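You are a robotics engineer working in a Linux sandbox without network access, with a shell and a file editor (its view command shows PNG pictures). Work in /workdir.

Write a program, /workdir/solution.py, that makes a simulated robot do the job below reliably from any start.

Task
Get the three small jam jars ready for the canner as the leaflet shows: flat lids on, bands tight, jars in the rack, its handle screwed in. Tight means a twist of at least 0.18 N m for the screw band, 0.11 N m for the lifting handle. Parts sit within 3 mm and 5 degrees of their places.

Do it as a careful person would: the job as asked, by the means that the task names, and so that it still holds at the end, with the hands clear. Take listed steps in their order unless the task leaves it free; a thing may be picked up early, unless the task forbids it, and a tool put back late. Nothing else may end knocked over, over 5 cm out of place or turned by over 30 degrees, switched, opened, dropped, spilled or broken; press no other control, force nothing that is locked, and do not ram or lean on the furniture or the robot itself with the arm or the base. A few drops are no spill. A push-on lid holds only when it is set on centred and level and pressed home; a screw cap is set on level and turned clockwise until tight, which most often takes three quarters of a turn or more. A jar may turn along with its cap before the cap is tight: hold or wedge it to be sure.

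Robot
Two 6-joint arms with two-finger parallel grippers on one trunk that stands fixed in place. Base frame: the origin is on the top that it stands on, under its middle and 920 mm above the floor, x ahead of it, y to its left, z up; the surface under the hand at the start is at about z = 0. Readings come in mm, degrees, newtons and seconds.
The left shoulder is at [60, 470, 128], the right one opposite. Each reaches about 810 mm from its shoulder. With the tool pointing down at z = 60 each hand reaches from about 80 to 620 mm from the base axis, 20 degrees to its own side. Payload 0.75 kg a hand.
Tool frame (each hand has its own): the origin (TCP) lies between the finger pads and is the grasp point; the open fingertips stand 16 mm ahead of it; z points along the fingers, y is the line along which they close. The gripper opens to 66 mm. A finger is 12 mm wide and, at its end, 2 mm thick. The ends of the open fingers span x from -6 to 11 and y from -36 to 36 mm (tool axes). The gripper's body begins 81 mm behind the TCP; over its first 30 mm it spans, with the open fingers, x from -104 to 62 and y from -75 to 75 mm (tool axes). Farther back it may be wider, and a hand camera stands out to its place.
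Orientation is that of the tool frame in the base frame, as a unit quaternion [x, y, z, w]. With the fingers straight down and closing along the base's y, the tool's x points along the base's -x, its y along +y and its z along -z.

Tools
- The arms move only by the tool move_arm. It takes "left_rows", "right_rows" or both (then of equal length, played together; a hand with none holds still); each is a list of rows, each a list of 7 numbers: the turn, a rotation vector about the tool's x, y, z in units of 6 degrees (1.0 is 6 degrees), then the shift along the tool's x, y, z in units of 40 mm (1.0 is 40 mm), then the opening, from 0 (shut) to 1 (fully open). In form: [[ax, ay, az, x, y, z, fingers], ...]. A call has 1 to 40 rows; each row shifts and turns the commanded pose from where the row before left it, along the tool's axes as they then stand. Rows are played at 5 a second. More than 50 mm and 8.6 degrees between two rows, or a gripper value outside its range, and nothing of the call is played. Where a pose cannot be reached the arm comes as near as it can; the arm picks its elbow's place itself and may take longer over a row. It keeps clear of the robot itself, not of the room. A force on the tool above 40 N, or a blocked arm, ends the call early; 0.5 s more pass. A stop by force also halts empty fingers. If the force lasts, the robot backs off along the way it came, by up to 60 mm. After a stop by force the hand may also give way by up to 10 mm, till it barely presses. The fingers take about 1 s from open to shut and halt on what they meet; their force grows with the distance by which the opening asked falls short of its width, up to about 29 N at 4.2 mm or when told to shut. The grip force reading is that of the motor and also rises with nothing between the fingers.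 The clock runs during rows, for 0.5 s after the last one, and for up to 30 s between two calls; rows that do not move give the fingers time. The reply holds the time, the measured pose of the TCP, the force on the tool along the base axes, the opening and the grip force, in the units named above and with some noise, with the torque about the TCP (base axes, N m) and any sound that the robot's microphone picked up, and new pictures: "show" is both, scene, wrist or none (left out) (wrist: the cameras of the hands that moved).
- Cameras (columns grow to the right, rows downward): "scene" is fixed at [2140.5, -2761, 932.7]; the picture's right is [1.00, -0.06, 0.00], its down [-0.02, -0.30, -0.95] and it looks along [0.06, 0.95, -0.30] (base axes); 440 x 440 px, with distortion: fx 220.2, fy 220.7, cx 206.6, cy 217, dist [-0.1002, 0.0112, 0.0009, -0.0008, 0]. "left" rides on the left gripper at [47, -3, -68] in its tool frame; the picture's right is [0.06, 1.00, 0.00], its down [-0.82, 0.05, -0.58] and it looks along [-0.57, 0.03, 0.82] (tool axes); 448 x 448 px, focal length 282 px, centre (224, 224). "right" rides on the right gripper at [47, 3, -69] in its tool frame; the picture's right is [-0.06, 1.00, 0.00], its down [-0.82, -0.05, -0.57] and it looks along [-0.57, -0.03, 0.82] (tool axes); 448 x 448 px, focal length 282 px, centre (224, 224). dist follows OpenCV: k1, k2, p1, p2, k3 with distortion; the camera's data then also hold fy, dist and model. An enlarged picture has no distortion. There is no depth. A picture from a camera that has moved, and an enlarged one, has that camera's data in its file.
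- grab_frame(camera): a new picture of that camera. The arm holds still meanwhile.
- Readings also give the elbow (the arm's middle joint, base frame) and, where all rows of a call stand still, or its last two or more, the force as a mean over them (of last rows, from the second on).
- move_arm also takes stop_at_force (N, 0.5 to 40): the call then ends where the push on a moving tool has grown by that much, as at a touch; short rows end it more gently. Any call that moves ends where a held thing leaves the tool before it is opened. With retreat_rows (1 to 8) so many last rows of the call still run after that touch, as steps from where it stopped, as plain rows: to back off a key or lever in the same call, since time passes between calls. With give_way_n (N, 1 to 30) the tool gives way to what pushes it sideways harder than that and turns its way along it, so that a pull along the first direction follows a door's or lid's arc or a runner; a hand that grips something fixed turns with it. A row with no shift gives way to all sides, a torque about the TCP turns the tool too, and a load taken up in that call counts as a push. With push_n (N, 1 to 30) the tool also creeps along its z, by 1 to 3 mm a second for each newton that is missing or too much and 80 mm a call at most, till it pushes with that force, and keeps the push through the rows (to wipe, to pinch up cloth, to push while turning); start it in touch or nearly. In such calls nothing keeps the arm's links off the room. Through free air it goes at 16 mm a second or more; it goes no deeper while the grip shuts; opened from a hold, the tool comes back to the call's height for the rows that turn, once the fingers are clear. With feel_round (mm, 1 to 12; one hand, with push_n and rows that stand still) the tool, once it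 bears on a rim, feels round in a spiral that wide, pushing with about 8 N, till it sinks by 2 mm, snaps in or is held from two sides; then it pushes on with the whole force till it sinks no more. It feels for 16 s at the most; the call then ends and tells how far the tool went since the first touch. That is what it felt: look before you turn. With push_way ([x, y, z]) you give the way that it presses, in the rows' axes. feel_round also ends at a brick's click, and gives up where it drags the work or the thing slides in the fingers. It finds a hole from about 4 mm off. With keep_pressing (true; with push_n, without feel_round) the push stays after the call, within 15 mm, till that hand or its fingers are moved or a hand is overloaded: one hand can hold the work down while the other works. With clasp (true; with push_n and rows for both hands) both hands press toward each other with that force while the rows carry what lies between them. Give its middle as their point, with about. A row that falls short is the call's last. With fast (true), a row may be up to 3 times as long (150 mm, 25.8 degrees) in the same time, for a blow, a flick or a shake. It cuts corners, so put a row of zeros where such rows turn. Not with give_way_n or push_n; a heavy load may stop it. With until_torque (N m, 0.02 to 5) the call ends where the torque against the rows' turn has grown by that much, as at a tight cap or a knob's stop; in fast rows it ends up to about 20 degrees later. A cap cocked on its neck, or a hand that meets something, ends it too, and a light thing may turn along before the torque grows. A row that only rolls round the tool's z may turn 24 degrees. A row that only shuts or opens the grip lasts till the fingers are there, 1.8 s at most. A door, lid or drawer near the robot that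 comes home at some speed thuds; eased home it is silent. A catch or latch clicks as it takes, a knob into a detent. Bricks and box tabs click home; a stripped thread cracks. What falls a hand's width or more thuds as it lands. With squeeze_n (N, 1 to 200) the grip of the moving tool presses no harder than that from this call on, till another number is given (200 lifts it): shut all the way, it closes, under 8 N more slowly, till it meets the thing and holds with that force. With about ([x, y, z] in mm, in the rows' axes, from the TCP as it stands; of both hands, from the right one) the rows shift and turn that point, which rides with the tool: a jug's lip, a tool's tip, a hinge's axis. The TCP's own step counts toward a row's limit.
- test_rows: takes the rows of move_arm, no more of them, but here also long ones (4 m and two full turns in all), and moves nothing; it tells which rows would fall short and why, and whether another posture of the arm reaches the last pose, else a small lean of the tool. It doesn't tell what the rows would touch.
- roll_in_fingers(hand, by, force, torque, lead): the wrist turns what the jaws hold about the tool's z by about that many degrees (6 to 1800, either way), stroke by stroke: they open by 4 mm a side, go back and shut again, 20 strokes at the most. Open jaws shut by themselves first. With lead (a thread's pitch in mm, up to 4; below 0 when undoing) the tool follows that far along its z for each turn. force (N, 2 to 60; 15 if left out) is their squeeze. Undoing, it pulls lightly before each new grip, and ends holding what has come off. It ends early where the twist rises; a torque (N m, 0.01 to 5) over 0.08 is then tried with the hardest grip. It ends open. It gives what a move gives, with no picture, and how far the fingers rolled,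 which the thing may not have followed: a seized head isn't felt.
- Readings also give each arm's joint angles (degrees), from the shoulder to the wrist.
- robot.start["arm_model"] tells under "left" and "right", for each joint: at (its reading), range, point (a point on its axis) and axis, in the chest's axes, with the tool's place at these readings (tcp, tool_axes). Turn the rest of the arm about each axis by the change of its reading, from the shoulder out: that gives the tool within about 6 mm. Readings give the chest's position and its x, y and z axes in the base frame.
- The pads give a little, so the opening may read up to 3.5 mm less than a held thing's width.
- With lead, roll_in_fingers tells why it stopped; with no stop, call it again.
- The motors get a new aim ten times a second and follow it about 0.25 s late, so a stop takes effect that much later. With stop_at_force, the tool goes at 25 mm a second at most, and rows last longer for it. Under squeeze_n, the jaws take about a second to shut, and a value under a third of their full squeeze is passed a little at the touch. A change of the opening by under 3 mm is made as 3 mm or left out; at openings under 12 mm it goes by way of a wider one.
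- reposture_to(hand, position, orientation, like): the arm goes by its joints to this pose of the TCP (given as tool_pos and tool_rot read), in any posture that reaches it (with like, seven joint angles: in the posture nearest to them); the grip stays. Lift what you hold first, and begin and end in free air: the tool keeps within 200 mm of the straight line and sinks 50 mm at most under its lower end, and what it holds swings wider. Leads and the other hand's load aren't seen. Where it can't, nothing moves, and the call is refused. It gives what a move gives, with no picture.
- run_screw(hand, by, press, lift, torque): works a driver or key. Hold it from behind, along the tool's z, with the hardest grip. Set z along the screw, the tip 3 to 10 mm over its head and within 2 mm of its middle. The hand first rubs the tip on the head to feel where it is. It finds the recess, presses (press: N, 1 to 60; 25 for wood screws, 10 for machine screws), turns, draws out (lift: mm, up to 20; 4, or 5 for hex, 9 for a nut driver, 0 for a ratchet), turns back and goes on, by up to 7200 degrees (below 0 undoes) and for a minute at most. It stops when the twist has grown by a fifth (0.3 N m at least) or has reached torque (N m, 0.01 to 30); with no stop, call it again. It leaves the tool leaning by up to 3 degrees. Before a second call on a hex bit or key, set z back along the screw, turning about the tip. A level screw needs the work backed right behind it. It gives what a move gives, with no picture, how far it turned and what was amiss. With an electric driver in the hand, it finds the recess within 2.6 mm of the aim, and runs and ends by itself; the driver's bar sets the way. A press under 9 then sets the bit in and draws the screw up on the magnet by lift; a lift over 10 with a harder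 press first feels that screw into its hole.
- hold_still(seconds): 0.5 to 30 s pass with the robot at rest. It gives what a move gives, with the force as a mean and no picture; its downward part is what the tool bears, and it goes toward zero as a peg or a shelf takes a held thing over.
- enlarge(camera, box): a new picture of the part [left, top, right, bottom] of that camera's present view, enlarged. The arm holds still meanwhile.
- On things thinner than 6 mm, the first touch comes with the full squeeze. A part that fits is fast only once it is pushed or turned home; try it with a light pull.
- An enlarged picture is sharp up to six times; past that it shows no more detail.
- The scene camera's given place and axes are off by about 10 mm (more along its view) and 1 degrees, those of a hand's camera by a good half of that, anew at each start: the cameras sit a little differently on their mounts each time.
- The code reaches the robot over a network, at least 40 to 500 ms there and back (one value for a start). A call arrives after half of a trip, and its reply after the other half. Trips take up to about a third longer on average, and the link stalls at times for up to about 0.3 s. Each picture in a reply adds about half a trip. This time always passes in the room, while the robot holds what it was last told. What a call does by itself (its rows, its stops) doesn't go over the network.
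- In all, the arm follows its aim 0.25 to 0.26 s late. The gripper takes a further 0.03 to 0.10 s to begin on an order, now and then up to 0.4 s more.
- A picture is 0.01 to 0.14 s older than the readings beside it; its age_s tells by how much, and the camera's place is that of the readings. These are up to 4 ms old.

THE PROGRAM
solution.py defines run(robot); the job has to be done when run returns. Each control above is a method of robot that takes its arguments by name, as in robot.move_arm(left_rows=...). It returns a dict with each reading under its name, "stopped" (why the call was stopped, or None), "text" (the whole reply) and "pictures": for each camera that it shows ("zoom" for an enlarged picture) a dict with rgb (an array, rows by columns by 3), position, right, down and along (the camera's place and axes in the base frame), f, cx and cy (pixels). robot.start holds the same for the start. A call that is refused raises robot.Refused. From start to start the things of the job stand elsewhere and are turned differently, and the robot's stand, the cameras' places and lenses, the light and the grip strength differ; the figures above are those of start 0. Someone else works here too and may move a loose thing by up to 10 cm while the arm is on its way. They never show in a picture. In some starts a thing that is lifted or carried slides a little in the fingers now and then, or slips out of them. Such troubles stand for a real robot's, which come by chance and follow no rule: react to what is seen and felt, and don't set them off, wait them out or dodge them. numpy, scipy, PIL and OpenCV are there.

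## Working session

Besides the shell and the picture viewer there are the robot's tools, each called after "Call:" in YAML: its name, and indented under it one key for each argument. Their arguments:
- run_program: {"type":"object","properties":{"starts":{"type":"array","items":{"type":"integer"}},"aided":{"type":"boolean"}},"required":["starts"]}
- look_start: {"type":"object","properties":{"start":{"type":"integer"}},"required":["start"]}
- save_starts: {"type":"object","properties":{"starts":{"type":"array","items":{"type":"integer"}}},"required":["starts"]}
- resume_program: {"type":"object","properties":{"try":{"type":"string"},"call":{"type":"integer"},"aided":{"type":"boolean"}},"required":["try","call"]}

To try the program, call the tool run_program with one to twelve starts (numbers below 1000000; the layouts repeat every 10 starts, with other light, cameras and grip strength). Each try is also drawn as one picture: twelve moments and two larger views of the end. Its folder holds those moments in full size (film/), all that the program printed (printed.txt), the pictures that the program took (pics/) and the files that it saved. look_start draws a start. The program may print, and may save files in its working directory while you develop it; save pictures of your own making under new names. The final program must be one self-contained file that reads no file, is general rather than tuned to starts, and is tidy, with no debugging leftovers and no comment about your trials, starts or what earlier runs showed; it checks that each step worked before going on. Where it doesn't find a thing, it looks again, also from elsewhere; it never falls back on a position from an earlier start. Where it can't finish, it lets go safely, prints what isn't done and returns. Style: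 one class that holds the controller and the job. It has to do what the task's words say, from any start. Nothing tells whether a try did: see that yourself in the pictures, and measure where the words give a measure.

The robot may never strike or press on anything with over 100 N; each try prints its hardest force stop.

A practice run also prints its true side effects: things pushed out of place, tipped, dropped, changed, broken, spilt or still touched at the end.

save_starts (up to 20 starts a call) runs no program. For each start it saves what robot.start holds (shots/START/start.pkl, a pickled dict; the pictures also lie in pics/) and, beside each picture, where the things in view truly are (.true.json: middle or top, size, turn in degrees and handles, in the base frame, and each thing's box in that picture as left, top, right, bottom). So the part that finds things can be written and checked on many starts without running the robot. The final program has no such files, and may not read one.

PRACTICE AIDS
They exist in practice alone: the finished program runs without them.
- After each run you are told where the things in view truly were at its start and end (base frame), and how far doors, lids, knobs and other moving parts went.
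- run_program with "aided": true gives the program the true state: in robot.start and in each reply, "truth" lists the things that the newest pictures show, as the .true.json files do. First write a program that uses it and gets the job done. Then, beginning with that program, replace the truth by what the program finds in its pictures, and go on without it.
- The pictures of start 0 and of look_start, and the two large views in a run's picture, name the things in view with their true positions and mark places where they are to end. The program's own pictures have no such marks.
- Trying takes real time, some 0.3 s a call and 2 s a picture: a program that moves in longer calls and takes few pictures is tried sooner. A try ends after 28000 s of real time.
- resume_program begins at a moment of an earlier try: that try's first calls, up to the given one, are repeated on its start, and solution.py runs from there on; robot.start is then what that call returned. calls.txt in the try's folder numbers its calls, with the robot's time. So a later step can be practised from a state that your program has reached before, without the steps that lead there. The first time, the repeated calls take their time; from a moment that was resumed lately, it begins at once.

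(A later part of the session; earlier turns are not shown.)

```bash
cd /workdir && cat src/n_job.py
```

```text
    # ------------------------------------------------------------ taking and setting down

    def placed(self, kind, place):
        return next((part for part in self.parts if part.place == place and part.kind in (kind, "closed jar")), None)

    def lacking(self, kind):
        """The places that have no part of this kind yet."""
        return [place for place in ((STUD,) if kind == "handle" else CUPS) if not self.placed(kind, place)]

    def loose(self, kind):
        return [part for part in self.parts if part.kind == kind and part.place is None]

    def base_of(self, kind, place):
        return self.rack if SEATS[kind][0] == "rack" else self.placed(SEATS[kind][0], place)

    def seat(self, kind, place):
        """The frame in which a part rests when it has been set on."""
        base = self.base_of(kind, place)
        spot = CUP_SPOTS[place] if base is self.rack and place != STUD else np.zeros(3)
        return pose(np.eye(3), apply(base.frame, spot + SEATS[kind][1] * UP))

    def nearest_hand(self, part):
        return min(HANDS, key=lambda hand: np.linalg.norm(part.frame[:3, 3] - self.arms[hand].shoulder))

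    def pick(self, hand, part, held):
        arm, grasp = self.arms[hand], GRASPS[part.kind]
        tool = self.pose_at(hand, part, held, part.frame)[1]
        if tool is None:
            raise Setback("no way to take the " + part.kind)
        arm.opening = grasp.open
        self.travel(hand, backed(tool, grasp.back + 25))
        self.take_hold(hand, part, tool)
        self.lift(hand, part, grasp.rise)

    def take_hold(self, hand, part, tool):
        """From over a part: makes sure of where it is, goes down and shuts the fingers on it."""
        grasp, before = GRASPS[part.kind], part.frame
        self.confirm(hand, part)
        tool = shifted(tool, part.frame[:3, 3] - before[:3, 3])
        self.glide(hand, backed(tool, grasp.back))
        self.settle(hand, backed(tool, grasp.back), 1.5)
        self.glide(hand, tool, 8)
        self.settle(hand, tool, 0.7)
        self.grip(hand, 0)
        if not self.grips(hand, part.kind):
            raise Setback("the fingers did not shut on the " + part.kind)

    def lift(self, hand, part, rise):
        arm, tool = self.arms[hand], self.tool(hand)
        held = inverse(tool) @ part.frame
        arm.load, arm.origin = part, part.frame
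        arm.held = shifted(held, -apply(held, GRASPS[part.kind].height * UP)[1] * np.array([0, 1, 0]))
        self.glide(hand, shifted(tool, rise * UP))
        if not self.grips(hand, part.kind):
            raise Setback("the %s did not come along" % part.kind)

    def over(self, hand, tool, frame):
        """The pose nearest to the given one in which the hand has its load at the frame."""
        held = self.arms[hand].held
        tool = swung(tool, tool[:3, 3], turn_between((tool @ held)[:3, 2], frame[:3, 2]))
        return shifted(tool, frame[:3, 3] - (tool @ held)[:3, 3])

    def carry(self, hand, frame):
        """Takes the load over a frame. Returns the tool pose for setting it down there."""
        arm = self.arms[hand]
        tool = self.pose_at(hand, arm.load, arm.held, frame)[1]
        if tool is None:
            raise Setback("no way to set down the " + arm.load.kind)
        self.travel(hand, shifted(tool, GRASPS[arm.load.kind].rise * UP))
        return tool

    def set_down(self, hand, tool, frame):
        """From over the frame: lowers the load on to it and lets go."""
        arm, grasp = self.arms[hand], GRASPS[self.arms[hand].load.kind]
        self.glide(hand, shifted(self.over(hand, tool, frame), grasp.entry * UP))
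        self.check_load(hand)
        tool = self.over(hand, tool, frame)
        for attempt, aside in enumerate([np.zeros(3)] * 2 + [1.5 * level(k * 72 * DEG) for k in (0, 2, 4, 1, 3)]):
            entry = shifted(tool, aside + grasp.entry * UP)
            if attempt:
                self.glide(hand, entry)
            self.settle(hand, entry, 0.5, arm.held[:3, 3])
            self.glide(hand, shifted(tool, aside + grasp.release * UP), 3, free=False)
            short = (self.tool(hand) @ arm.held)[:3, 3] - frame[:3, 3]
            self.note("down", arm.load, self.tool(hand) @ arm.held, 0, [], frame)
            if short[2] < max(grasp.release, 0) + 2.8:
                break
        else:
            raise Setback("the %s does not go down into its place" % arm.load.kind)
        arm.load.frame = self.tool(hand) @ arm.held
        self.let_go(hand, arm.load.kind)

    def let_go(self, hand, kind):
        arm, grasp = self.arms[hand], GRASPS[kind]
        self.relax(hand)
        arm.load = None
        self.grip(hand, grasp.open)
        self.glide(hand, backed(self.tool(hand), grasp.back + 25))

    def sits(self, part, place):
        seat = self.seat(part.kind, place)
        off = part.frame[:3, 3] - seat[:3, 3]
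        return np.linalg.norm(off[:2]) < 2.6 and -8 < off[2] < 2.5 and tilt_of(part.frame) < 4 * DEG

    def mount(self, kind):
        """Takes a loose part of this kind to a free place, and sees that it sits there."""
        loose = self.loose(kind)
        if not loose:
            raise Setback("no %s is to be seen" % kind)
        crowd = np.mean([part.frame[:3, 3] for part in loose], 0)
        places = sorted(self.lacking(kind), key=lambda place: -np.linalg.norm(self.seat(kind, place)[:3, 3] - crowd))
        part = min(loose, key=lambda part: (tilt_of(part.frame) < 50 * DEG,
                                            np.linalg.norm(part.frame[:3, 3] - self.rack.frame[:3, 3])))
        self.locate(self.nearest_hand(part), part)
        for _ in range(3):
            for place in places:
                if plan := self.plan_transfer(part, self.seat(kind, place)):
                    break
            else:
                raise Setback("the %s cannot be taken to its place" % kind)
            hand, held = plan
            self.locate(hand, self.base_of(kind, place))
            self.pick(hand, part, held)
            tool = self.carry(hand, self.seat(kind, place))
            self.note("hover", self.rack, None, 0, [self.check_load(hand)])
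            self.set_down(hand, tool, self.seat(kind, place))
            self.locate(hand, part)
            if self.sits(part, place):
                if kind == "band":
                    self.parts = [other for other in self.parts if other.place != place]
                    part.kind = "closed jar"
                part.place = place
                return
        raise Setback("the %s does not sit in its place" % kind)

    # ------------------------------------------------------------ screwing

    def plan_screwing(self, part):
        """The hand that can best turn a part from straight above, its first pose, and its stroke."""
        grasp, options = GRASPS[part.kind], []
        room, local = self.room(self.stack_of(part.frame, part)), hand_points(grasp.open)
        point = apply(part.frame, (grasp.height + grasp.depth) * UP)
        for hand, arm in self.arms.items():
            start, run = None, 0
            for roll in np.arange(-160, 161, 10) * DEG:
                tool = pose(pointing(azimuth_of(point - arm.shoulder), 0, roll), point)
                poses = [tool, backed(tool, grasp.back + 25)]
                cost = strain(arm, backed(tool, grasp.back + 25 if part.kind == "handle" else 150))
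                if np.isfinite(cost) and all(np.isfinite(self.crowding(hand, p, local, room)) for p in poses):
                    start, run = (tool, 0) if start is None else (start, run + 10 * DEG)
                    options.append((np.linalg.norm(point - arm.shoulder) / 200 - run, hand, start, run))
                else:
                    start = None
        if not options or max(option[3] for option in options) < 60 * DEG:
            raise Setback("no room to turn the " + part.kind)
        return min(options, key=lambda option: option[0])[1:]

    def stroke(self, hand, angle, step, pitch=0.0, press=0.0, **options):
        """Turns clockwise by the wrist alone, following a thread down and pressing (by mm of the
        arm's give). Tells whether the twist rose."""
        arm = self.arms[hand]
        lower = joints_for(arm, shifted(self.tool(hand), -(0.5 + pitch * angle / (2 * np.pi)) * UP), arm.joints)
        change = angle * clockwise(arm) + (lower - arm.joints) * (pitch > 0)
        shares = np.linspace(0, 1, int(np.ceil(angle / step)) + 1)[1:, None]
        commands, _ = self.lead(hand, arm.joints + shares * change)
        if press:
            down = downwards(arm)
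            commands = self.lead(hand, arm.joints + press * down + shares * change)[0]
            self.play({hand: commands[:1] * 2})
        return self.play({hand: commands}, **options)

    def twist_reading(self, hand):
        return self.reply[hand + "_moment"][2]

    def tighten(self, hand, kind, friction, press=0.0):
        """Winds the wrist on in small steps. Tells whether the twist got as high as it should."""
        arm, firm = self.arms[hand], 0
        self.stroke(hand, 0.3 * DEG, DEG, press=press)
        for _ in range(30):
            twist = self.twist_reading(hand) - friction
            self.note("twist", None, None, twist, [])
            firm = firm + 1 if twist > TWIST[kind] else 0
            if firm == 2:
                return True
            step = 0 if firm else np.clip((TWIST[kind] + 0.04 - twist) * 3, 0.3, 1) * DEG
            self.play({hand: [arm.command + step * clockwise(arm)] * 2})
        return False

    def regrip(self, hand, part, tool):
        """Lets go of a part, rolls back to the tool pose's turn and takes it again at its middle."""
        grasp = GRASPS[part.kind]
        self.relax(hand)
        sunk = self.tool(hand)[2, 3] - grasp.height - grasp.depth
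        self.grip(hand, grasp.open)
        part.frame = pose(np.eye(3), [*part.frame[:2, 3], sunk])
        tool = pose(tool[:3, :3], apply(part.frame, (grasp.height + grasp.depth) * UP))
        self.drive(hand, self.sweep(hand, self.arms[hand].joints, self.posture(hand, tool)))
        self.confirm(hand, part)
        self.settle(hand, pose(tool[:3, :3], apply(part.frame, (grasp.height + grasp.depth) * UP)), 0.6)
        self.grip(hand, 0)
        if not self.grips(hand, part.kind):
            raise Setback("the fingers did not shut on the " + part.kind)

    def begin_screwing(self, part):
        hand, tool, angle = self.plan_screwing(part)
        grasp = GRASPS[part.kind]
        self.arms[hand].opening = grasp.open
        self.travel(hand, backed(tool, grasp.back + 25))
        self.take_hold(hand, part, tool)
        return hand, tool, angle

    def screw_handle(self, handle):
        """Screws the handle down. The hand presses the rack to the top, so that it stays put."""
        hand, tool, angle = self.begin_screwing(handle)
        for _ in range(int(2600 * DEG / angle)):
            rose = self.stroke(hand, angle - 30 * DEG, 3 * DEG, PITCH["handle"], press=3, until_torque=0.12)
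            self.note("stroke", handle, self.tool(hand), rose, [])
            if rose and self.tighten(hand, "handle", 0.04, press=3):
                break
            self.regrip(hand, handle, tool)
        else:
            raise Setback("the handle does not get tight")
        self.let_go(hand, "handle")
        self.locate(hand, self.rack)
        self.locate(hand, handle)
        if handle.frame[2, 3] - self.rack.frame[2, 3] > BOSS_TOP + 2:
            raise Setback("the handle is not down")
        handle.tight = True

    def screw_band(self, jar):
        """Runs a band down in the rack, where the jar then turns along, and tightens it in the air."""
        hand, tool, angle = self.begin_screwing(jar)
        for _ in range(int(1100 * DEG / angle) + 1):
            top = jar.frame[2, 3]
            self.stroke(hand, angle, 6 * DEG, PITCH[jar.kind], press=2)
            self.note("stroke", jar, self.tool(hand), 0, [])
            self.regrip(hand, jar, tool)
            if top - jar.frame[2, 3] < 0.4 * PITCH[jar.kind] * angle / (2 * np.pi):
                break
        self.tighten_aloft(hand, jar, angle)

    def tighten_aloft(self, hand, jar, angle):
        """Lifts the jar by its band over its cup, holds it with the other hand and tightens."""
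        arm, helper, low = self.arms[hand], OTHER[hand], self.tool(hand)
        room, options = self.room([jar]), []
        for rise, lean in itertools.product((115, 135, 155, 180), (90, 80)):
            held = inverse(pose(pointing(0, lean * DEG), -40 * UP))
            cost, side = self.best_pose(helper, "jar", held, shifted(jar.frame, rise * UP), room, 90, 0)
            options.append((cost + rise / 150 + strain(arm, backed(low, rise)), rise, side))
        cost, rise, side = min(options, key=lambda option: option[0])
        if np.isinf(cost):
            raise Setback("no room to hold a jar")
        self.lift(hand, jar, rise)
        self.arms[helper].opening = FULL_OPENING
        self.travel(helper, backed(side, 90), alone=False)
        self.check_load(hand)
        side = pose(side[:3, :3], apply(self.tool(hand) @ arm.held, -40 * UP))
        self.note("aloft", jar, self.tool(hand) @ arm.held, 0, [self.look(helper)])
        self.glide(helper, backed(side, 50))
        self.settle(helper, backed(side, 50), 1.5)
        self.glide(helper, side, 8)
        self.settle(helper, side, 0.9)
        self.grip(helper, 0)
        if not self.grips(helper, "jar"):
            raise Setback("the jar did not come along with its band")
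        tight = any(self.stroke(hand, 38 * DEG, DEG, until_torque=0.08) and self.tighten(hand, jar.kind, 0.04)
                    for _ in range(int(angle / (45 * DEG))))
        self.relax(hand)
        self.let_go(helper, "jar")
        self.rest(helper)
        self.check_load(hand)
        self.set_down(hand, self.tool(hand), self.seat(jar.kind, jar.place))
        self.locate(hand, jar)
        jar.tight = tight

    # ------------------------------------------------------------ the job

    def undone(self):
        """What is still to do, in the leaflet's order, as (words, action, argument)."""
        def mounting(kind, words):
            return [(words, self.mount, kind)] * len(self.lacking(kind))

        def screwing(kind, words, action):
            return [(words, action, part) for part in self.parts
                    if part.kind == kind and part.place is not None and not part.tight]

        return (mounting("jar", "a jar into the rack") + mounting("lid", "a lid on to its jar")
                + screwing("closed jar", "a band tight", self.screw_band) + mounting("band", "a band on to its jar")
                + mounting("handle", "the handle on to the rack") + screwing("handle", "the handle tight", self.screw_handle))

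    def recover(self):
        """Sets down what is held and takes both hands out of the way."""
        for hand in sorted(HANDS, key=lambda hand: self.arms[hand].load is not None):
            arm = self.arms[hand]
            if arm.load is not None and self.grips(hand, arm.load.kind):
                try:
                    self.set_down(hand, self.carry(hand, arm.origin), arm.origin)
                except Setback as setback:
                    print("Could not put back the %s: %s" % (arm.load.kind, setback))
            arm.load = None
            if not arm.resting:
                self.relax(hand)
                self.grip(hand, FULL_OPENING)
                for distance in (60, 30):
                    if np.isfinite(strain(arm, backed(self.tool(hand), distance))):
                        self.glide(hand, backed(self.tool(hand), distance))
                        break
                self.rest(hand)

    def work(self):
        views = self.calibrate()
        for attempt in range(1, 8):
            try:
                self.take_stock(views or self.survey(SURVEY + OTHER_SURVEYS[attempt % len(OTHER_SURVEYS)]))
                while steps := self.undone():
                    _, action, argument = steps[0]
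                    action(argument)
                break
            except Setback as setback:
                print("Setback:", setback)
                views = None
                self.recover()
        for hand in HANDS:
            self.rest(hand)
        for words, _, _ in self.undone():
            print("Not done:", words)


def run(robot):
    Canner(robot).work()
```

```bash
cd /workdir && cat src/a_geo.py src/b_kin.py src/c_cal.py src/d_room.py
```

```text
"""Gets three jam jars ready for the canner: jars into the rack, lids, bands, lifting handle."""
import itertools
from types import SimpleNamespace

import cv2
import numpy as np
from scipy.spatial.distance import cdist
from scipy.spatial.transform import Rotation

# Lengths are in mm, angles in radians; a pose is a 4 x 4 matrix in the base frame.
DEG = np.pi / 180
UP = np.array([0.0, 0.0, 1.0])
HANDS = ("left", "right")
OTHER = {"left": "right", "right": "left"}
FULL_OPENING = 66.0


# ---------------------------------------------------------------- geometry

def turn(vector):
    return cv2.Rodrigues(np.asarray(vector, float))[0]


def turn_vector(rotation):
    return Rotation.from_matrix(rotation).as_rotvec()


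def pose(rotation, position):
    frame = np.eye(4)
    frame[:3, :3], frame[:3, 3] = rotation, position
    return frame


def inverse(frame):
    return pose(frame[:3, :3].T, -frame[:3, :3].T @ frame[:3, 3])


def apply(frame, points):
    return np.asarray(points) @ frame[:3, :3].T + frame[:3, 3]


def shifted(frame, offset):
    return pose(frame[:3, :3], frame[:3, 3] + offset)


def nudged(frame, step):
    """The frame shifted by step[:3] and turned about its own origin by step[3:] (base axes)."""
    return pose(turn(step[3:]) @ frame[:3, :3], frame[:3, 3] + step[:3])


def difference(frame, reference):
    return np.r_[frame[:3, 3] - reference[:3, 3], turn_vector(frame[:3, :3] @ reference[:3, :3].T)]


def swung(frame, point, vector):
    """The frame turned about an axis through a point."""
    rotation = turn(vector)
    return pose(rotation, point - rotation @ point) @ frame


def unit(vector):
    return np.asarray(vector, float) / max(np.linalg.norm(vector), 1e-9)


def wrap(angle):
    return (angle + np.pi) % (2 * np.pi) - np.pi


def angle_between(a, b):
    return np.arctan2(np.linalg.norm(np.cross(a, b)), np.dot(a, b))


def turn_between(a, b):
    """Rotation vector of the shortest turn that takes direction a to direction b."""
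    return unit(np.cross(a, b)) * angle_between(a, b)


def level(azimuth):
    return np.array([np.cos(azimuth), np.sin(azimuth), 0.0])


def azimuth_of(vector):
    return np.arctan2(vector[1], vector[0])


def pointing(azimuth, lean=0.0, roll=0.0):
    """Fingers down, leaning out towards the azimuth; unrolled, the camera looks that way too."""
    return turn([0, 0, azimuth]) @ turn([0, -lean, 0]) @ np.diag([-1.0, 1, -1]) @ turn([0, 0, roll])


# ---------------------------------------------------------------- arm kinematics

JOINTS = [0, 1, 3, 4, 5, 6]
# An arm's errors: joint offsets, place of its foot, camera mount, sag of three joints by gravity.
OFFSETS, FOOT, MOUNT, SAG = slice(0, 6), slice(6, 12), slice(12, 18), slice(18, 21)
ERROR_SPREAD = np.r_[np.array([1.5, 1, 1, 5, 2.5, 1.5]) * DEG, [4, 4, 1.5], [0.3 * DEG] * 3,
                     [6, 6, 6], [1.5 * DEG] * 3, [0.4 * DEG] * 3]


def new_arm(start, hand):
    model = start["arm_model"][hand]
    chest = pose(Rotation.from_matrix(np.transpose(start["chest axes"])).as_matrix(),
                 start["chest position"])
    axes = np.array(model["axis"])[JOINTS] @ chest[:3, :3].T
    tool_axes = Rotation.from_matrix(np.transpose(model["tool_axes"])).as_matrix()
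    arm = SimpleNamespace(
        at=np.array(model["at"])[JOINTS] * DEG, limits=np.array(model["range"])[JOINTS] * DEG,
        points=apply(chest, np.array(model["point"])[JOINTS]),
        axes=axes / np.linalg.norm(axes, axis=1)[:, None],
        tool=chest @ pose(tool_axes, model["tcp"]), errors=np.zeros(len(ERROR_SPREAD)))
    arm.shoulder = arm.points[1]
    arm.mount = inverse(arm.tool) @ stated_camera(start["pictures"][hand])
    arm.lens, arm.frame_size = lens_of(start["pictures"][hand]), len(start["pictures"][hand]["rgb"])
    return arm


def chain(arm, joints):
    """Pose of the tool, and a point on and the direction of each joint's axis."""
    frame, points, axes = np.eye(4), [], []
    for point, axis, angle in zip(arm.points, arm.axes, joints - arm.at):
        points.append(frame[:3, :3] @ point + frame[:3, 3])
        axes.append(frame[:3, :3] @ axis)
        rotation = turn(axis * angle)
        frame = frame @ pose(rotation, point - rotation @ point)
    return frame @ arm.tool, np.array(points), np.array(axes)


def gravity_levers(arm, joints):
    """How far the hand's weight acts from each joint's axis, in forearm lengths."""
    tool, points, axes = chain(arm, joints)
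    return np.cross(axes, apply(tool, [0, 0, -110]) - points)[:, 2] / 300


def true_tool(arm, joints, errors=None):
    """Where the tool really is at these joint readings."""
    errors = arm.errors if errors is None else errors
    bent = joints + errors[OFFSETS]
    bent[[1, 2, 4]] += errors[SAG] * gravity_levers(arm, joints)[[1, 2, 4]]
    tool = swung(chain(arm, bent)[0], arm.shoulder, errors[FOOT][3:])
    return shifted(tool, errors[FOOT][:3])


def true_mount(arm, errors=None):
    return nudged(arm.mount, (arm.errors if errors is None else errors)[MOUNT])


def joints_for(arm, target, guess, as_read=False):
    """Joint readings that put the tool at the target, or None where it is out of reach."""
    joints = np.array(guess, float)
    weights = np.array([1, 1, 1, 200, 200, 200.0])
    for _ in range(40):
        tool, points, axes = chain(arm, joints)
        miss = weights * difference(target, tool if as_read else true_tool(arm, joints))
        if np.abs(miss).max() < 0.02:
            return joints
        slope = weights[:, None] * np.vstack([np.cross(axes, tool[:3, 3] - points).T, axes.T])
        step = np.linalg.solve(slope.T @ slope + 9 * np.eye(6), slope.T @ miss)
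        joints = np.clip(joints + step * min(1, 0.4 / np.abs(step).max()), *arm.limits.T)
    return None


def posture_for(arm, target):
    """Rough joint readings for a tool pose, with elbow up and wrist bent down, or None."""
    elbow, wrist = arm.points[2] - arm.shoulder, arm.points[4] - arm.shoulder
    wanted = apply(target @ inverse(arm.tool), arm.points[4]) - arm.shoulder
    upper, fore = np.linalg.norm(elbow), np.linalg.norm(wrist - elbow)
    if not 150 < np.linalg.norm(wanted) < upper + fore - 8:
        return None

    def angles(reach):
        span = np.linalg.norm(reach)
        rise = np.arcsin(reach[2] / span) + np.arccos((upper ** 2 + span ** 2 - fore ** 2) / (2 * upper * span))
        return np.array([azimuth_of(reach), rise, np.arccos((upper ** 2 + fore ** 2 - span ** 2) / (2 * upper * fore))])

    joints = np.r_[wrap(arm.at[:3] + angles(wrist) - angles(wanted)), 0, 0, 0]
    joints[0] = wrap(arm.at[0] + arm.axes[0, 2] * (azimuth_of(wanted) - azimuth_of(wrist)))
    straight, _, axes = chain(arm, joints)
    basis = np.c_[axes[3], axes[4], np.cross(axes[3], axes[4])]
    rest = basis.T @ target[:3, :3] @ straight[:3, :3].T @ basis
    joints[3:] = (np.arctan2(rest[1, 0], -rest[2, 0]), np.arccos(np.clip(rest[0, 0], -1, 1)),
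                  np.arctan2(rest[0, 1], rest[0, 2]) * np.sign(axes[3] @ axes[5]))
    return joints - arm.errors[OFFSETS]


def strain(arm, target):
    """How awkward a tool pose is for the arm; infinite where it cannot be worked in."""
    joints = posture_for(arm, target)
    if joints is None:
        return np.inf
    spare = np.minimum(joints - arm.limits[:, 0], arm.limits[:, 1] - joints).min()
    if spare < 5 * DEG or joints[4] < 15 * DEG or abs(joints[3]) > 135 * DEG:
        return np.inf
    return (np.exp(-spare / (10 * DEG)) + np.exp((25 * DEG - joints[2]) / (9 * DEG))
            + np.exp((15 * DEG - joints[4]) / (12 * DEG)) + 0.3 * joints[3] ** 2 + 0.03 * joints[5] ** 2)


def downwards(arm):
    """Change of the joint commands that adds a straight push down, for a mm of the tool's way."""
    tool, points, axes = chain(arm, arm.joints)
    levers = np.cross(axes, tool[:3, 3] - points)[:, 2]
    return -levers / (levers @ levers)


def clockwise(arm):
    """The joint motion that rolls a tool that points down clockwise, seen from above."""
    return np.eye(6)[5] * np.sign(arm.axes[5] @ arm.tool[:3, 2])


# ---------------------------------------------------------------- cameras and self-calibration

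MAP_CORNER, MAP_SIZE = np.array([-200.0, -620.0]), (780, 1240)    # the top, at 1 pixel a mm


def stated_camera(picture):
    axes = np.transpose([picture["right"], picture["down"], picture["along"]])
    return pose(Rotation.from_matrix(axes).as_matrix(), picture["position"])


def lens_of(picture):
    return np.array([[picture["f"], 0, picture["cx"] - 0.5], [0, picture["f"], picture["cy"] - 0.5], [0, 0, 1]])


def project(view, points):
    local = apply(inverse(view.camera), points) @ view.lens.T
    return local[..., :2] / np.maximum(local[..., 2:], 1e-3)


def rays(view, pixels):
    pixels = np.asarray(pixels, float)
    flat = np.concatenate([pixels, np.ones(pixels.shape[:-1] + (1,))], -1)
    return flat @ np.linalg.inv(view.lens).T @ view.camera[:3, :3].T


def on_plane(view, pixels, height):
    ray, eye = rays(view, pixels), view.camera[:3, 3]
    return eye + ray * (height - eye[2]) / ray[..., 2:]


def from_above(view, image, height, corner, size, scale=1.0):
    """The image as a map of the level plane at that height: columns along x, rows along y."""
    to_camera = inverse(view.camera)[:3] @ np.array(
        [[scale, 0, corner[0]], [0, scale, corner[1]], [0, 0, height], [0, 0, 1]])
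    flat = cv2.warpPerspective(image, view.lens @ to_camera, size,
                               flags=cv2.INTER_LINEAR | cv2.WARP_INVERSE_MAP)
    depth = (to_camera[2, 0] * np.arange(size[0]) + to_camera[2, 2]
             + to_camera[2, 1] * np.arange(size[1])[:, None])
    flat[depth <= 0] = 0
    return flat


def speckle_map(view):
    """The top's grain as this view shows it from above, and where that is usable."""
    grey = cv2.cvtColor(view.rgb, cv2.COLOR_RGB2GRAY).astype(np.float32)
    lit = cv2.GaussianBlur(grey, (0, 0), 2) > 0.3 * np.percentile(grey, 75)
    lit = cv2.erode(lit.astype(np.uint8), np.ones((7, 7)), borderValue=0)
    flat = from_above(view, np.log(grey + 10), 0, MAP_CORNER, MAP_SIZE)
    flat = cv2.GaussianBlur(flat, (0, 0), 0.8) - cv2.GaussianBlur(flat, (0, 0), 4)
    flat /= np.sqrt(cv2.GaussianBlur(flat * flat, (0, 0), 6)) + 0.01
    near = np.zeros(MAP_SIZE[::-1], np.uint8)
    eye = view.camera[:3, 3]
    cv2.circle(near, tuple(int(c) for c in eye[:2] - MAP_CORNER), int(1.25 * eye[2]), 1, -1)
    usable = cv2.erode(from_above(view, lit, 0, MAP_CORNER, MAP_SIZE) & near, np.ones((21, 21)))
    return np.clip(128 + 45 * flat, 0, 255).astype(np.uint8), usable


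def grain_matches(views, rough):
    """Pixel pairs that show the same spot of the top: by features if rough, else by tracking."""
    maps = [speckle_map(view) for view in views]
    if rough:
        sift = cv2.SIFT_create(2000)
        features = [sift.detectAndCompute(*flat) for flat in maps]
    matches = []
    for i, j in zip(*np.tril_indices(len(views), -1)):
        common = (maps[i][1] & maps[j][1])[::16, ::16]
        if common.sum() < (40 if rough else 15):
            continue
        if rough:
            a, b = feature_pairs(features[i], features[j])
        else:
            a = 16 * np.argwhere(common)[::1 + common.sum() // 120, ::-1].astype(np.float32)
            b, found, misfit = cv2.calcOpticalFlowPyrLK(maps[i][0], maps[j][0], a.copy(), None,
                                                        winSize=(23, 23), maxLevel=0)
            good = (found[:, 0] > 0) & (misfit[:, 0] < 26) & (np.linalg.norm(a - b, axis=1) < 2.5)
            a, b = a[good], b[good]
        if len(a) >= 10:
            matches.append((i, j, *(project(views[k], np.c_[p + MAP_CORNER, np.zeros(len(p))])
                                    for k, p in ((i, a), (j, b)))))
    return matches


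def feature_pairs(first, second):
    if min(len(first[0]), len(second[0])) < 15:
        return [], []
    pairs = np.array([first[0][best.queryIdx].pt + second[0][best.trainIdx].pt for best, other
                      in cv2.BFMatcher().knnMatch(first[1], second[1], k=2)
                      if best.distance < 0.8 * other.distance]).reshape(-1, 4)
    pairs = pairs[np.linalg.norm(pairs[:, :2] - pairs[:, 2:], axis=1) < 130]
    if len(pairs) < 15:
        return [], []
    mapping, agree = cv2.findHomography(pairs[:, :2], pairs[:, 2:], cv2.RANSAC, 1.5)
    if mapping is None or agree.sum() < 15:
        return [], []
    pairs = pairs[agree[:, 0] > 0]
    pairs = pairs[::1 + len(pairs) // 60]
    return pairs[:, :2], pairs[:, 2:]


def transfer(first, second, pixels):
    """Where spots of the top in the first view fall in the second, and the slope of that
    against a nudge of either camera."""
    spots = on_plane(first, pixels, 0)
    ray, sight = spots - first.camera[:3, 3], spots - second.camera[:3, 3]
    to_image = second.lens @ second.camera[:3, :3].T
    image = sight @ to_image.T
    seen = image[:, :2] / image[:, 2:]
    by_spot = (to_image[:2] - seen[:, :, None] * to_image[2]) / image[:, 2, None, None]
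    by_eye = by_spot.copy()
    by_eye[:, :, 2] -= np.einsum("nak,nk->na", by_spot, ray) / ray[:, 2:]
    return seen, np.concatenate([by_eye, np.cross(ray[:, None], by_eye),
                                 -by_spot, -np.cross(sight[:, None], by_spot)], 2)


def adjust(arms, views, matches, tolerances):
    """Fits both arms' errors, and a little slack for each view, to the matches.
    Returns for each view how many of its matches agree."""
    count, size = len(views), len(ERROR_SPREAD)
    spread = np.r_[ERROR_SPREAD, ERROR_SPREAD, np.tile([0.15] * 3 + [0.025 * DEG] * 3, count)]
    state = np.r_[arms["left"].errors, arms["right"].errors, np.zeros(6 * count)]
    for tolerance in tolerances:
        chain_rule = np.c_[np.zeros((6 * count, 2 * size)), np.eye(6 * count)]
        for k, view in enumerate(views):
            arm, first = arms[view.hand], size * HANDS.index(view.hand)
            tried = state[first:first + size] + np.vstack([np.zeros(size), 0.01 * np.diag(ERROR_SPREAD)])
            cameras = [true_tool(arm, view.joints, e) @ true_mount(arm, e) for e in tried]
            chain_rule[6 * k:6 * k + 6, first:first + size] = np.transpose(
                [difference(camera, cameras[0]) for camera in cameras[1:]]) / (0.01 * ERROR_SPREAD)
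            view.camera = nudged(cameras[0], state[2 * size + 6 * k:][:6])
        normal, pull, support = np.zeros((6 * count, 6 * count)), np.zeros(6 * count), np.zeros(count)
        for i, j, first_pixels, second_pixels in matches:
            seen, slope = transfer(views[i], views[j], first_pixels)
            miss = seen - second_pixels
            distance = np.linalg.norm(miss, axis=1)
            weighted = slope * (6 / (1 + (distance / tolerance) ** 2) ** 2)[:, None, None]
            both = np.r_[6 * i:6 * i + 6, 6 * j:6 * j + 6]
            normal[np.ix_(both, both)] += weighted.reshape(-1, 12).T @ slope.reshape(-1, 12)
            pull[both] += weighted.reshape(-1, 12).T @ miss.ravel()
            support[[i, j]] += np.sum(distance < 0.6)
        state -= np.linalg.solve(chain_rule.T @ normal @ chain_rule + np.diag(spread ** -2),
                                 chain_rule.T @ pull + state / spread ** 2)
    arms["left"].errors, arms["right"].errors = state[:size], state[size:2 * size]
    return support


# ---------------------------------------------------------------- the parts, and room for the hands

# A part's frame has its origin in the middle of its foot and z along its axis.
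CUP_SPOTS = [48 * level(k * 120 * DEG) for k in range(3)]
RACK_FLOOR, CUP_RIM, BOSS_TOP, STUD_TOP = 8.0, 30.0, 24.0, 33.0
JAM_LEVEL, BOARD_TOP, POST_TOP = 68.0, 10.0, 24.0
WORK_AREA = np.array([[-70.0, -540.0], [460.0, 540.0]])    # the leaflet stands before or behind it
# The bulk of each thing as cylinders: middle of the foot, radius, height.
BULK = {
    "jar": [(0, 0, 0, 28, 60), (0, 0, 60, 24.3, 16)],
    "lid": [(0, 0, 0, 24.6, 4)],
    "band": [(0, 0, 0, 28.4, 15)],
    "closed jar": [(0, 0, -66, 28, 66), (0, 0, 0, 28.4, 15)],    # goes by the frame of its band
    "handle": [(0, 0, 0, 6.5, 101), (0, 0, 101, 16, 28)],
    "rack": [(0, 0, 0, 85, 7.6), (0, 0, 0, 9, BOSS_TOP)] + [(*spot, 34, CUP_RIM) for spot in CUP_SPOTS],
    "lid post": [(0, 0, -14, 13, 14)],
    "handle holder": [(0, 0, 0, 14.2, 30)],
    "trunk": [(0, 0, 0, 55, 20), (0, 0, 0, 48, 105), (-10, 0, 105, 25, 60), (-35, 0, 165, 25, 500)],
    "arm foot": [(0, 0, 0, 105, 15), (0, 0, 0, 62, 80), (0, 0, 80, 54, 100)],
}


def solids_of(kind, frame):
    """Cylinders in the base frame as rows of foot, axis, radius and height."""
    return np.array([[*apply(frame, piece[:3]), *frame[:3, 2], *piece[3:]] for piece in BULK[kind]])


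def distance_to(solids, points):
    """Each point's distance to the nearest solid; negative inside one."""
    feet, axes = solids[:, :3], solids[:, 3:6]
    along = points @ axes.T - np.sum(feet * axes, 1)
    across = np.sqrt(np.maximum(cdist(points, feet, "sqeuclidean") - along ** 2, 0)) - solids[:, 6]
    beyond = np.maximum(along - solids[:, 7], -along)
    outside = np.hypot(np.maximum(across, 0), np.maximum(beyond, 0))
    return (outside + np.minimum(np.maximum(across, beyond), 0)).min(1, initial=500)


def hidden(solids, points, eye):
    """Which points have a solid between them and the eye."""
    sight = eye - points
    length = np.linalg.norm(sight, axis=1)[:, None]
    shares = np.minimum(np.r_[2:30:4, 30:200:10] / length, 1)
    samples = points[:, None] + shares[:, :, None] * sight[:, None]
    return (distance_to(solids, samples.reshape(-1, 3)).reshape(shares.shape) < -0.5).any(1)


def off_boards(boards, points):
    """Level distance of each point to the nearest board; negative over one."""
    gaps = [(np.abs(apply(inverse(frame), points)[:, :2]) - half).max(1) for frame, half in boards]
    return np.min(gaps + [np.full(len(points), 500)], 0)


def ground_height(boards, point):
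    return BOARD_TOP * (off_boards(boards, np.array([point]))[0] < 0)


def box_skin(*ranges):
    grid = np.stack(np.meshgrid(*(np.linspace(low, high, 2 + (high - low) // 20) for low, high in ranges)), -1)
    grid = grid.reshape(-1, 3)
    return grid[np.any((grid == grid.min(0)) | (grid == grid.max(0)), 1)]


# Points of a hand in its tool frame, each with the distance that it keeps from things.
HAND_BODY = np.vstack(
    [np.pad(box_skin(*box), ((0, 0), (0, 1)), constant_values=7) for box in (
        ((-32, 32), (-75, 75), (-100, -75)), ((25, 66), (-25, 25), (-111, -62)),
        ((-104, -32), (-50, 50), (-140, -95)))] + [[0, 0, z, 48] for z in range(-220, -120, 20)])


def hand_points(opening):
    fingers = [[x * (6 + 14 * share), side * (opening / 2 + y * (2 + 33 * share)), 16 - 71 * share, 1.5 + 3 * share]
               for share in np.linspace(0, 1, 8) for side in (-1, 1) for x in (-1, 0, 1) for y in (0, 1)]
    return np.vstack([fingers, HAND_BODY])


def load_points(kind, held):
    """Points of a held part in the tool frame, as for the hand."""
    rims = [radius * level(angle) + (z + rise) * UP for _, _, z, radius, height in BULK[kind]
            for rise in (0, height / 2, height) for angle in np.arange(10) * np.pi / 5]
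    return np.c_[apply(held, rims), np.full(len(rims), 3)]


def arm_points(arm, joints, local):
    """The hand's points and the forearm's in the base frame, with their distances."""
    _, (_, _, elbow, _, wrist, _), _ = chain(arm, joints)
    return np.vstack([np.c_[apply(true_tool(arm, joints), local[:, :3]), local[:, 3]],
                      np.c_[np.linspace(wrist, elbow, 10), np.full(10, 55)]])


def gaps_in(room, points):
    """How much more than its distance each point has to spare."""
    spots, (x, _, z, margin) = points[:, :3], points.T
    ground = np.minimum(z, np.maximum(z - BOARD_TOP, off_boards(room.boards, spots)))
    leaflet = 0.94 * (np.minimum(x - WORK_AREA[0, 0], WORK_AREA[1, 0] - x) + 0.36 * z)
    gaps = np.min([distance_to(room.solids, spots), 2.5 * ground - 1.5 * np.maximum(margin - 1.5, 0),
                   np.maximum(leaflet, z - 270)], 0) - margin
    if len(room.other) and np.linalg.norm(room.other[:, :3].mean(0) - spots.mean(0)) < 520:
        gaps = np.minimum(gaps, (cdist(spots, room.other[:, :3]) - room.other[:, 3]).min(1) - margin)
    return gaps
```

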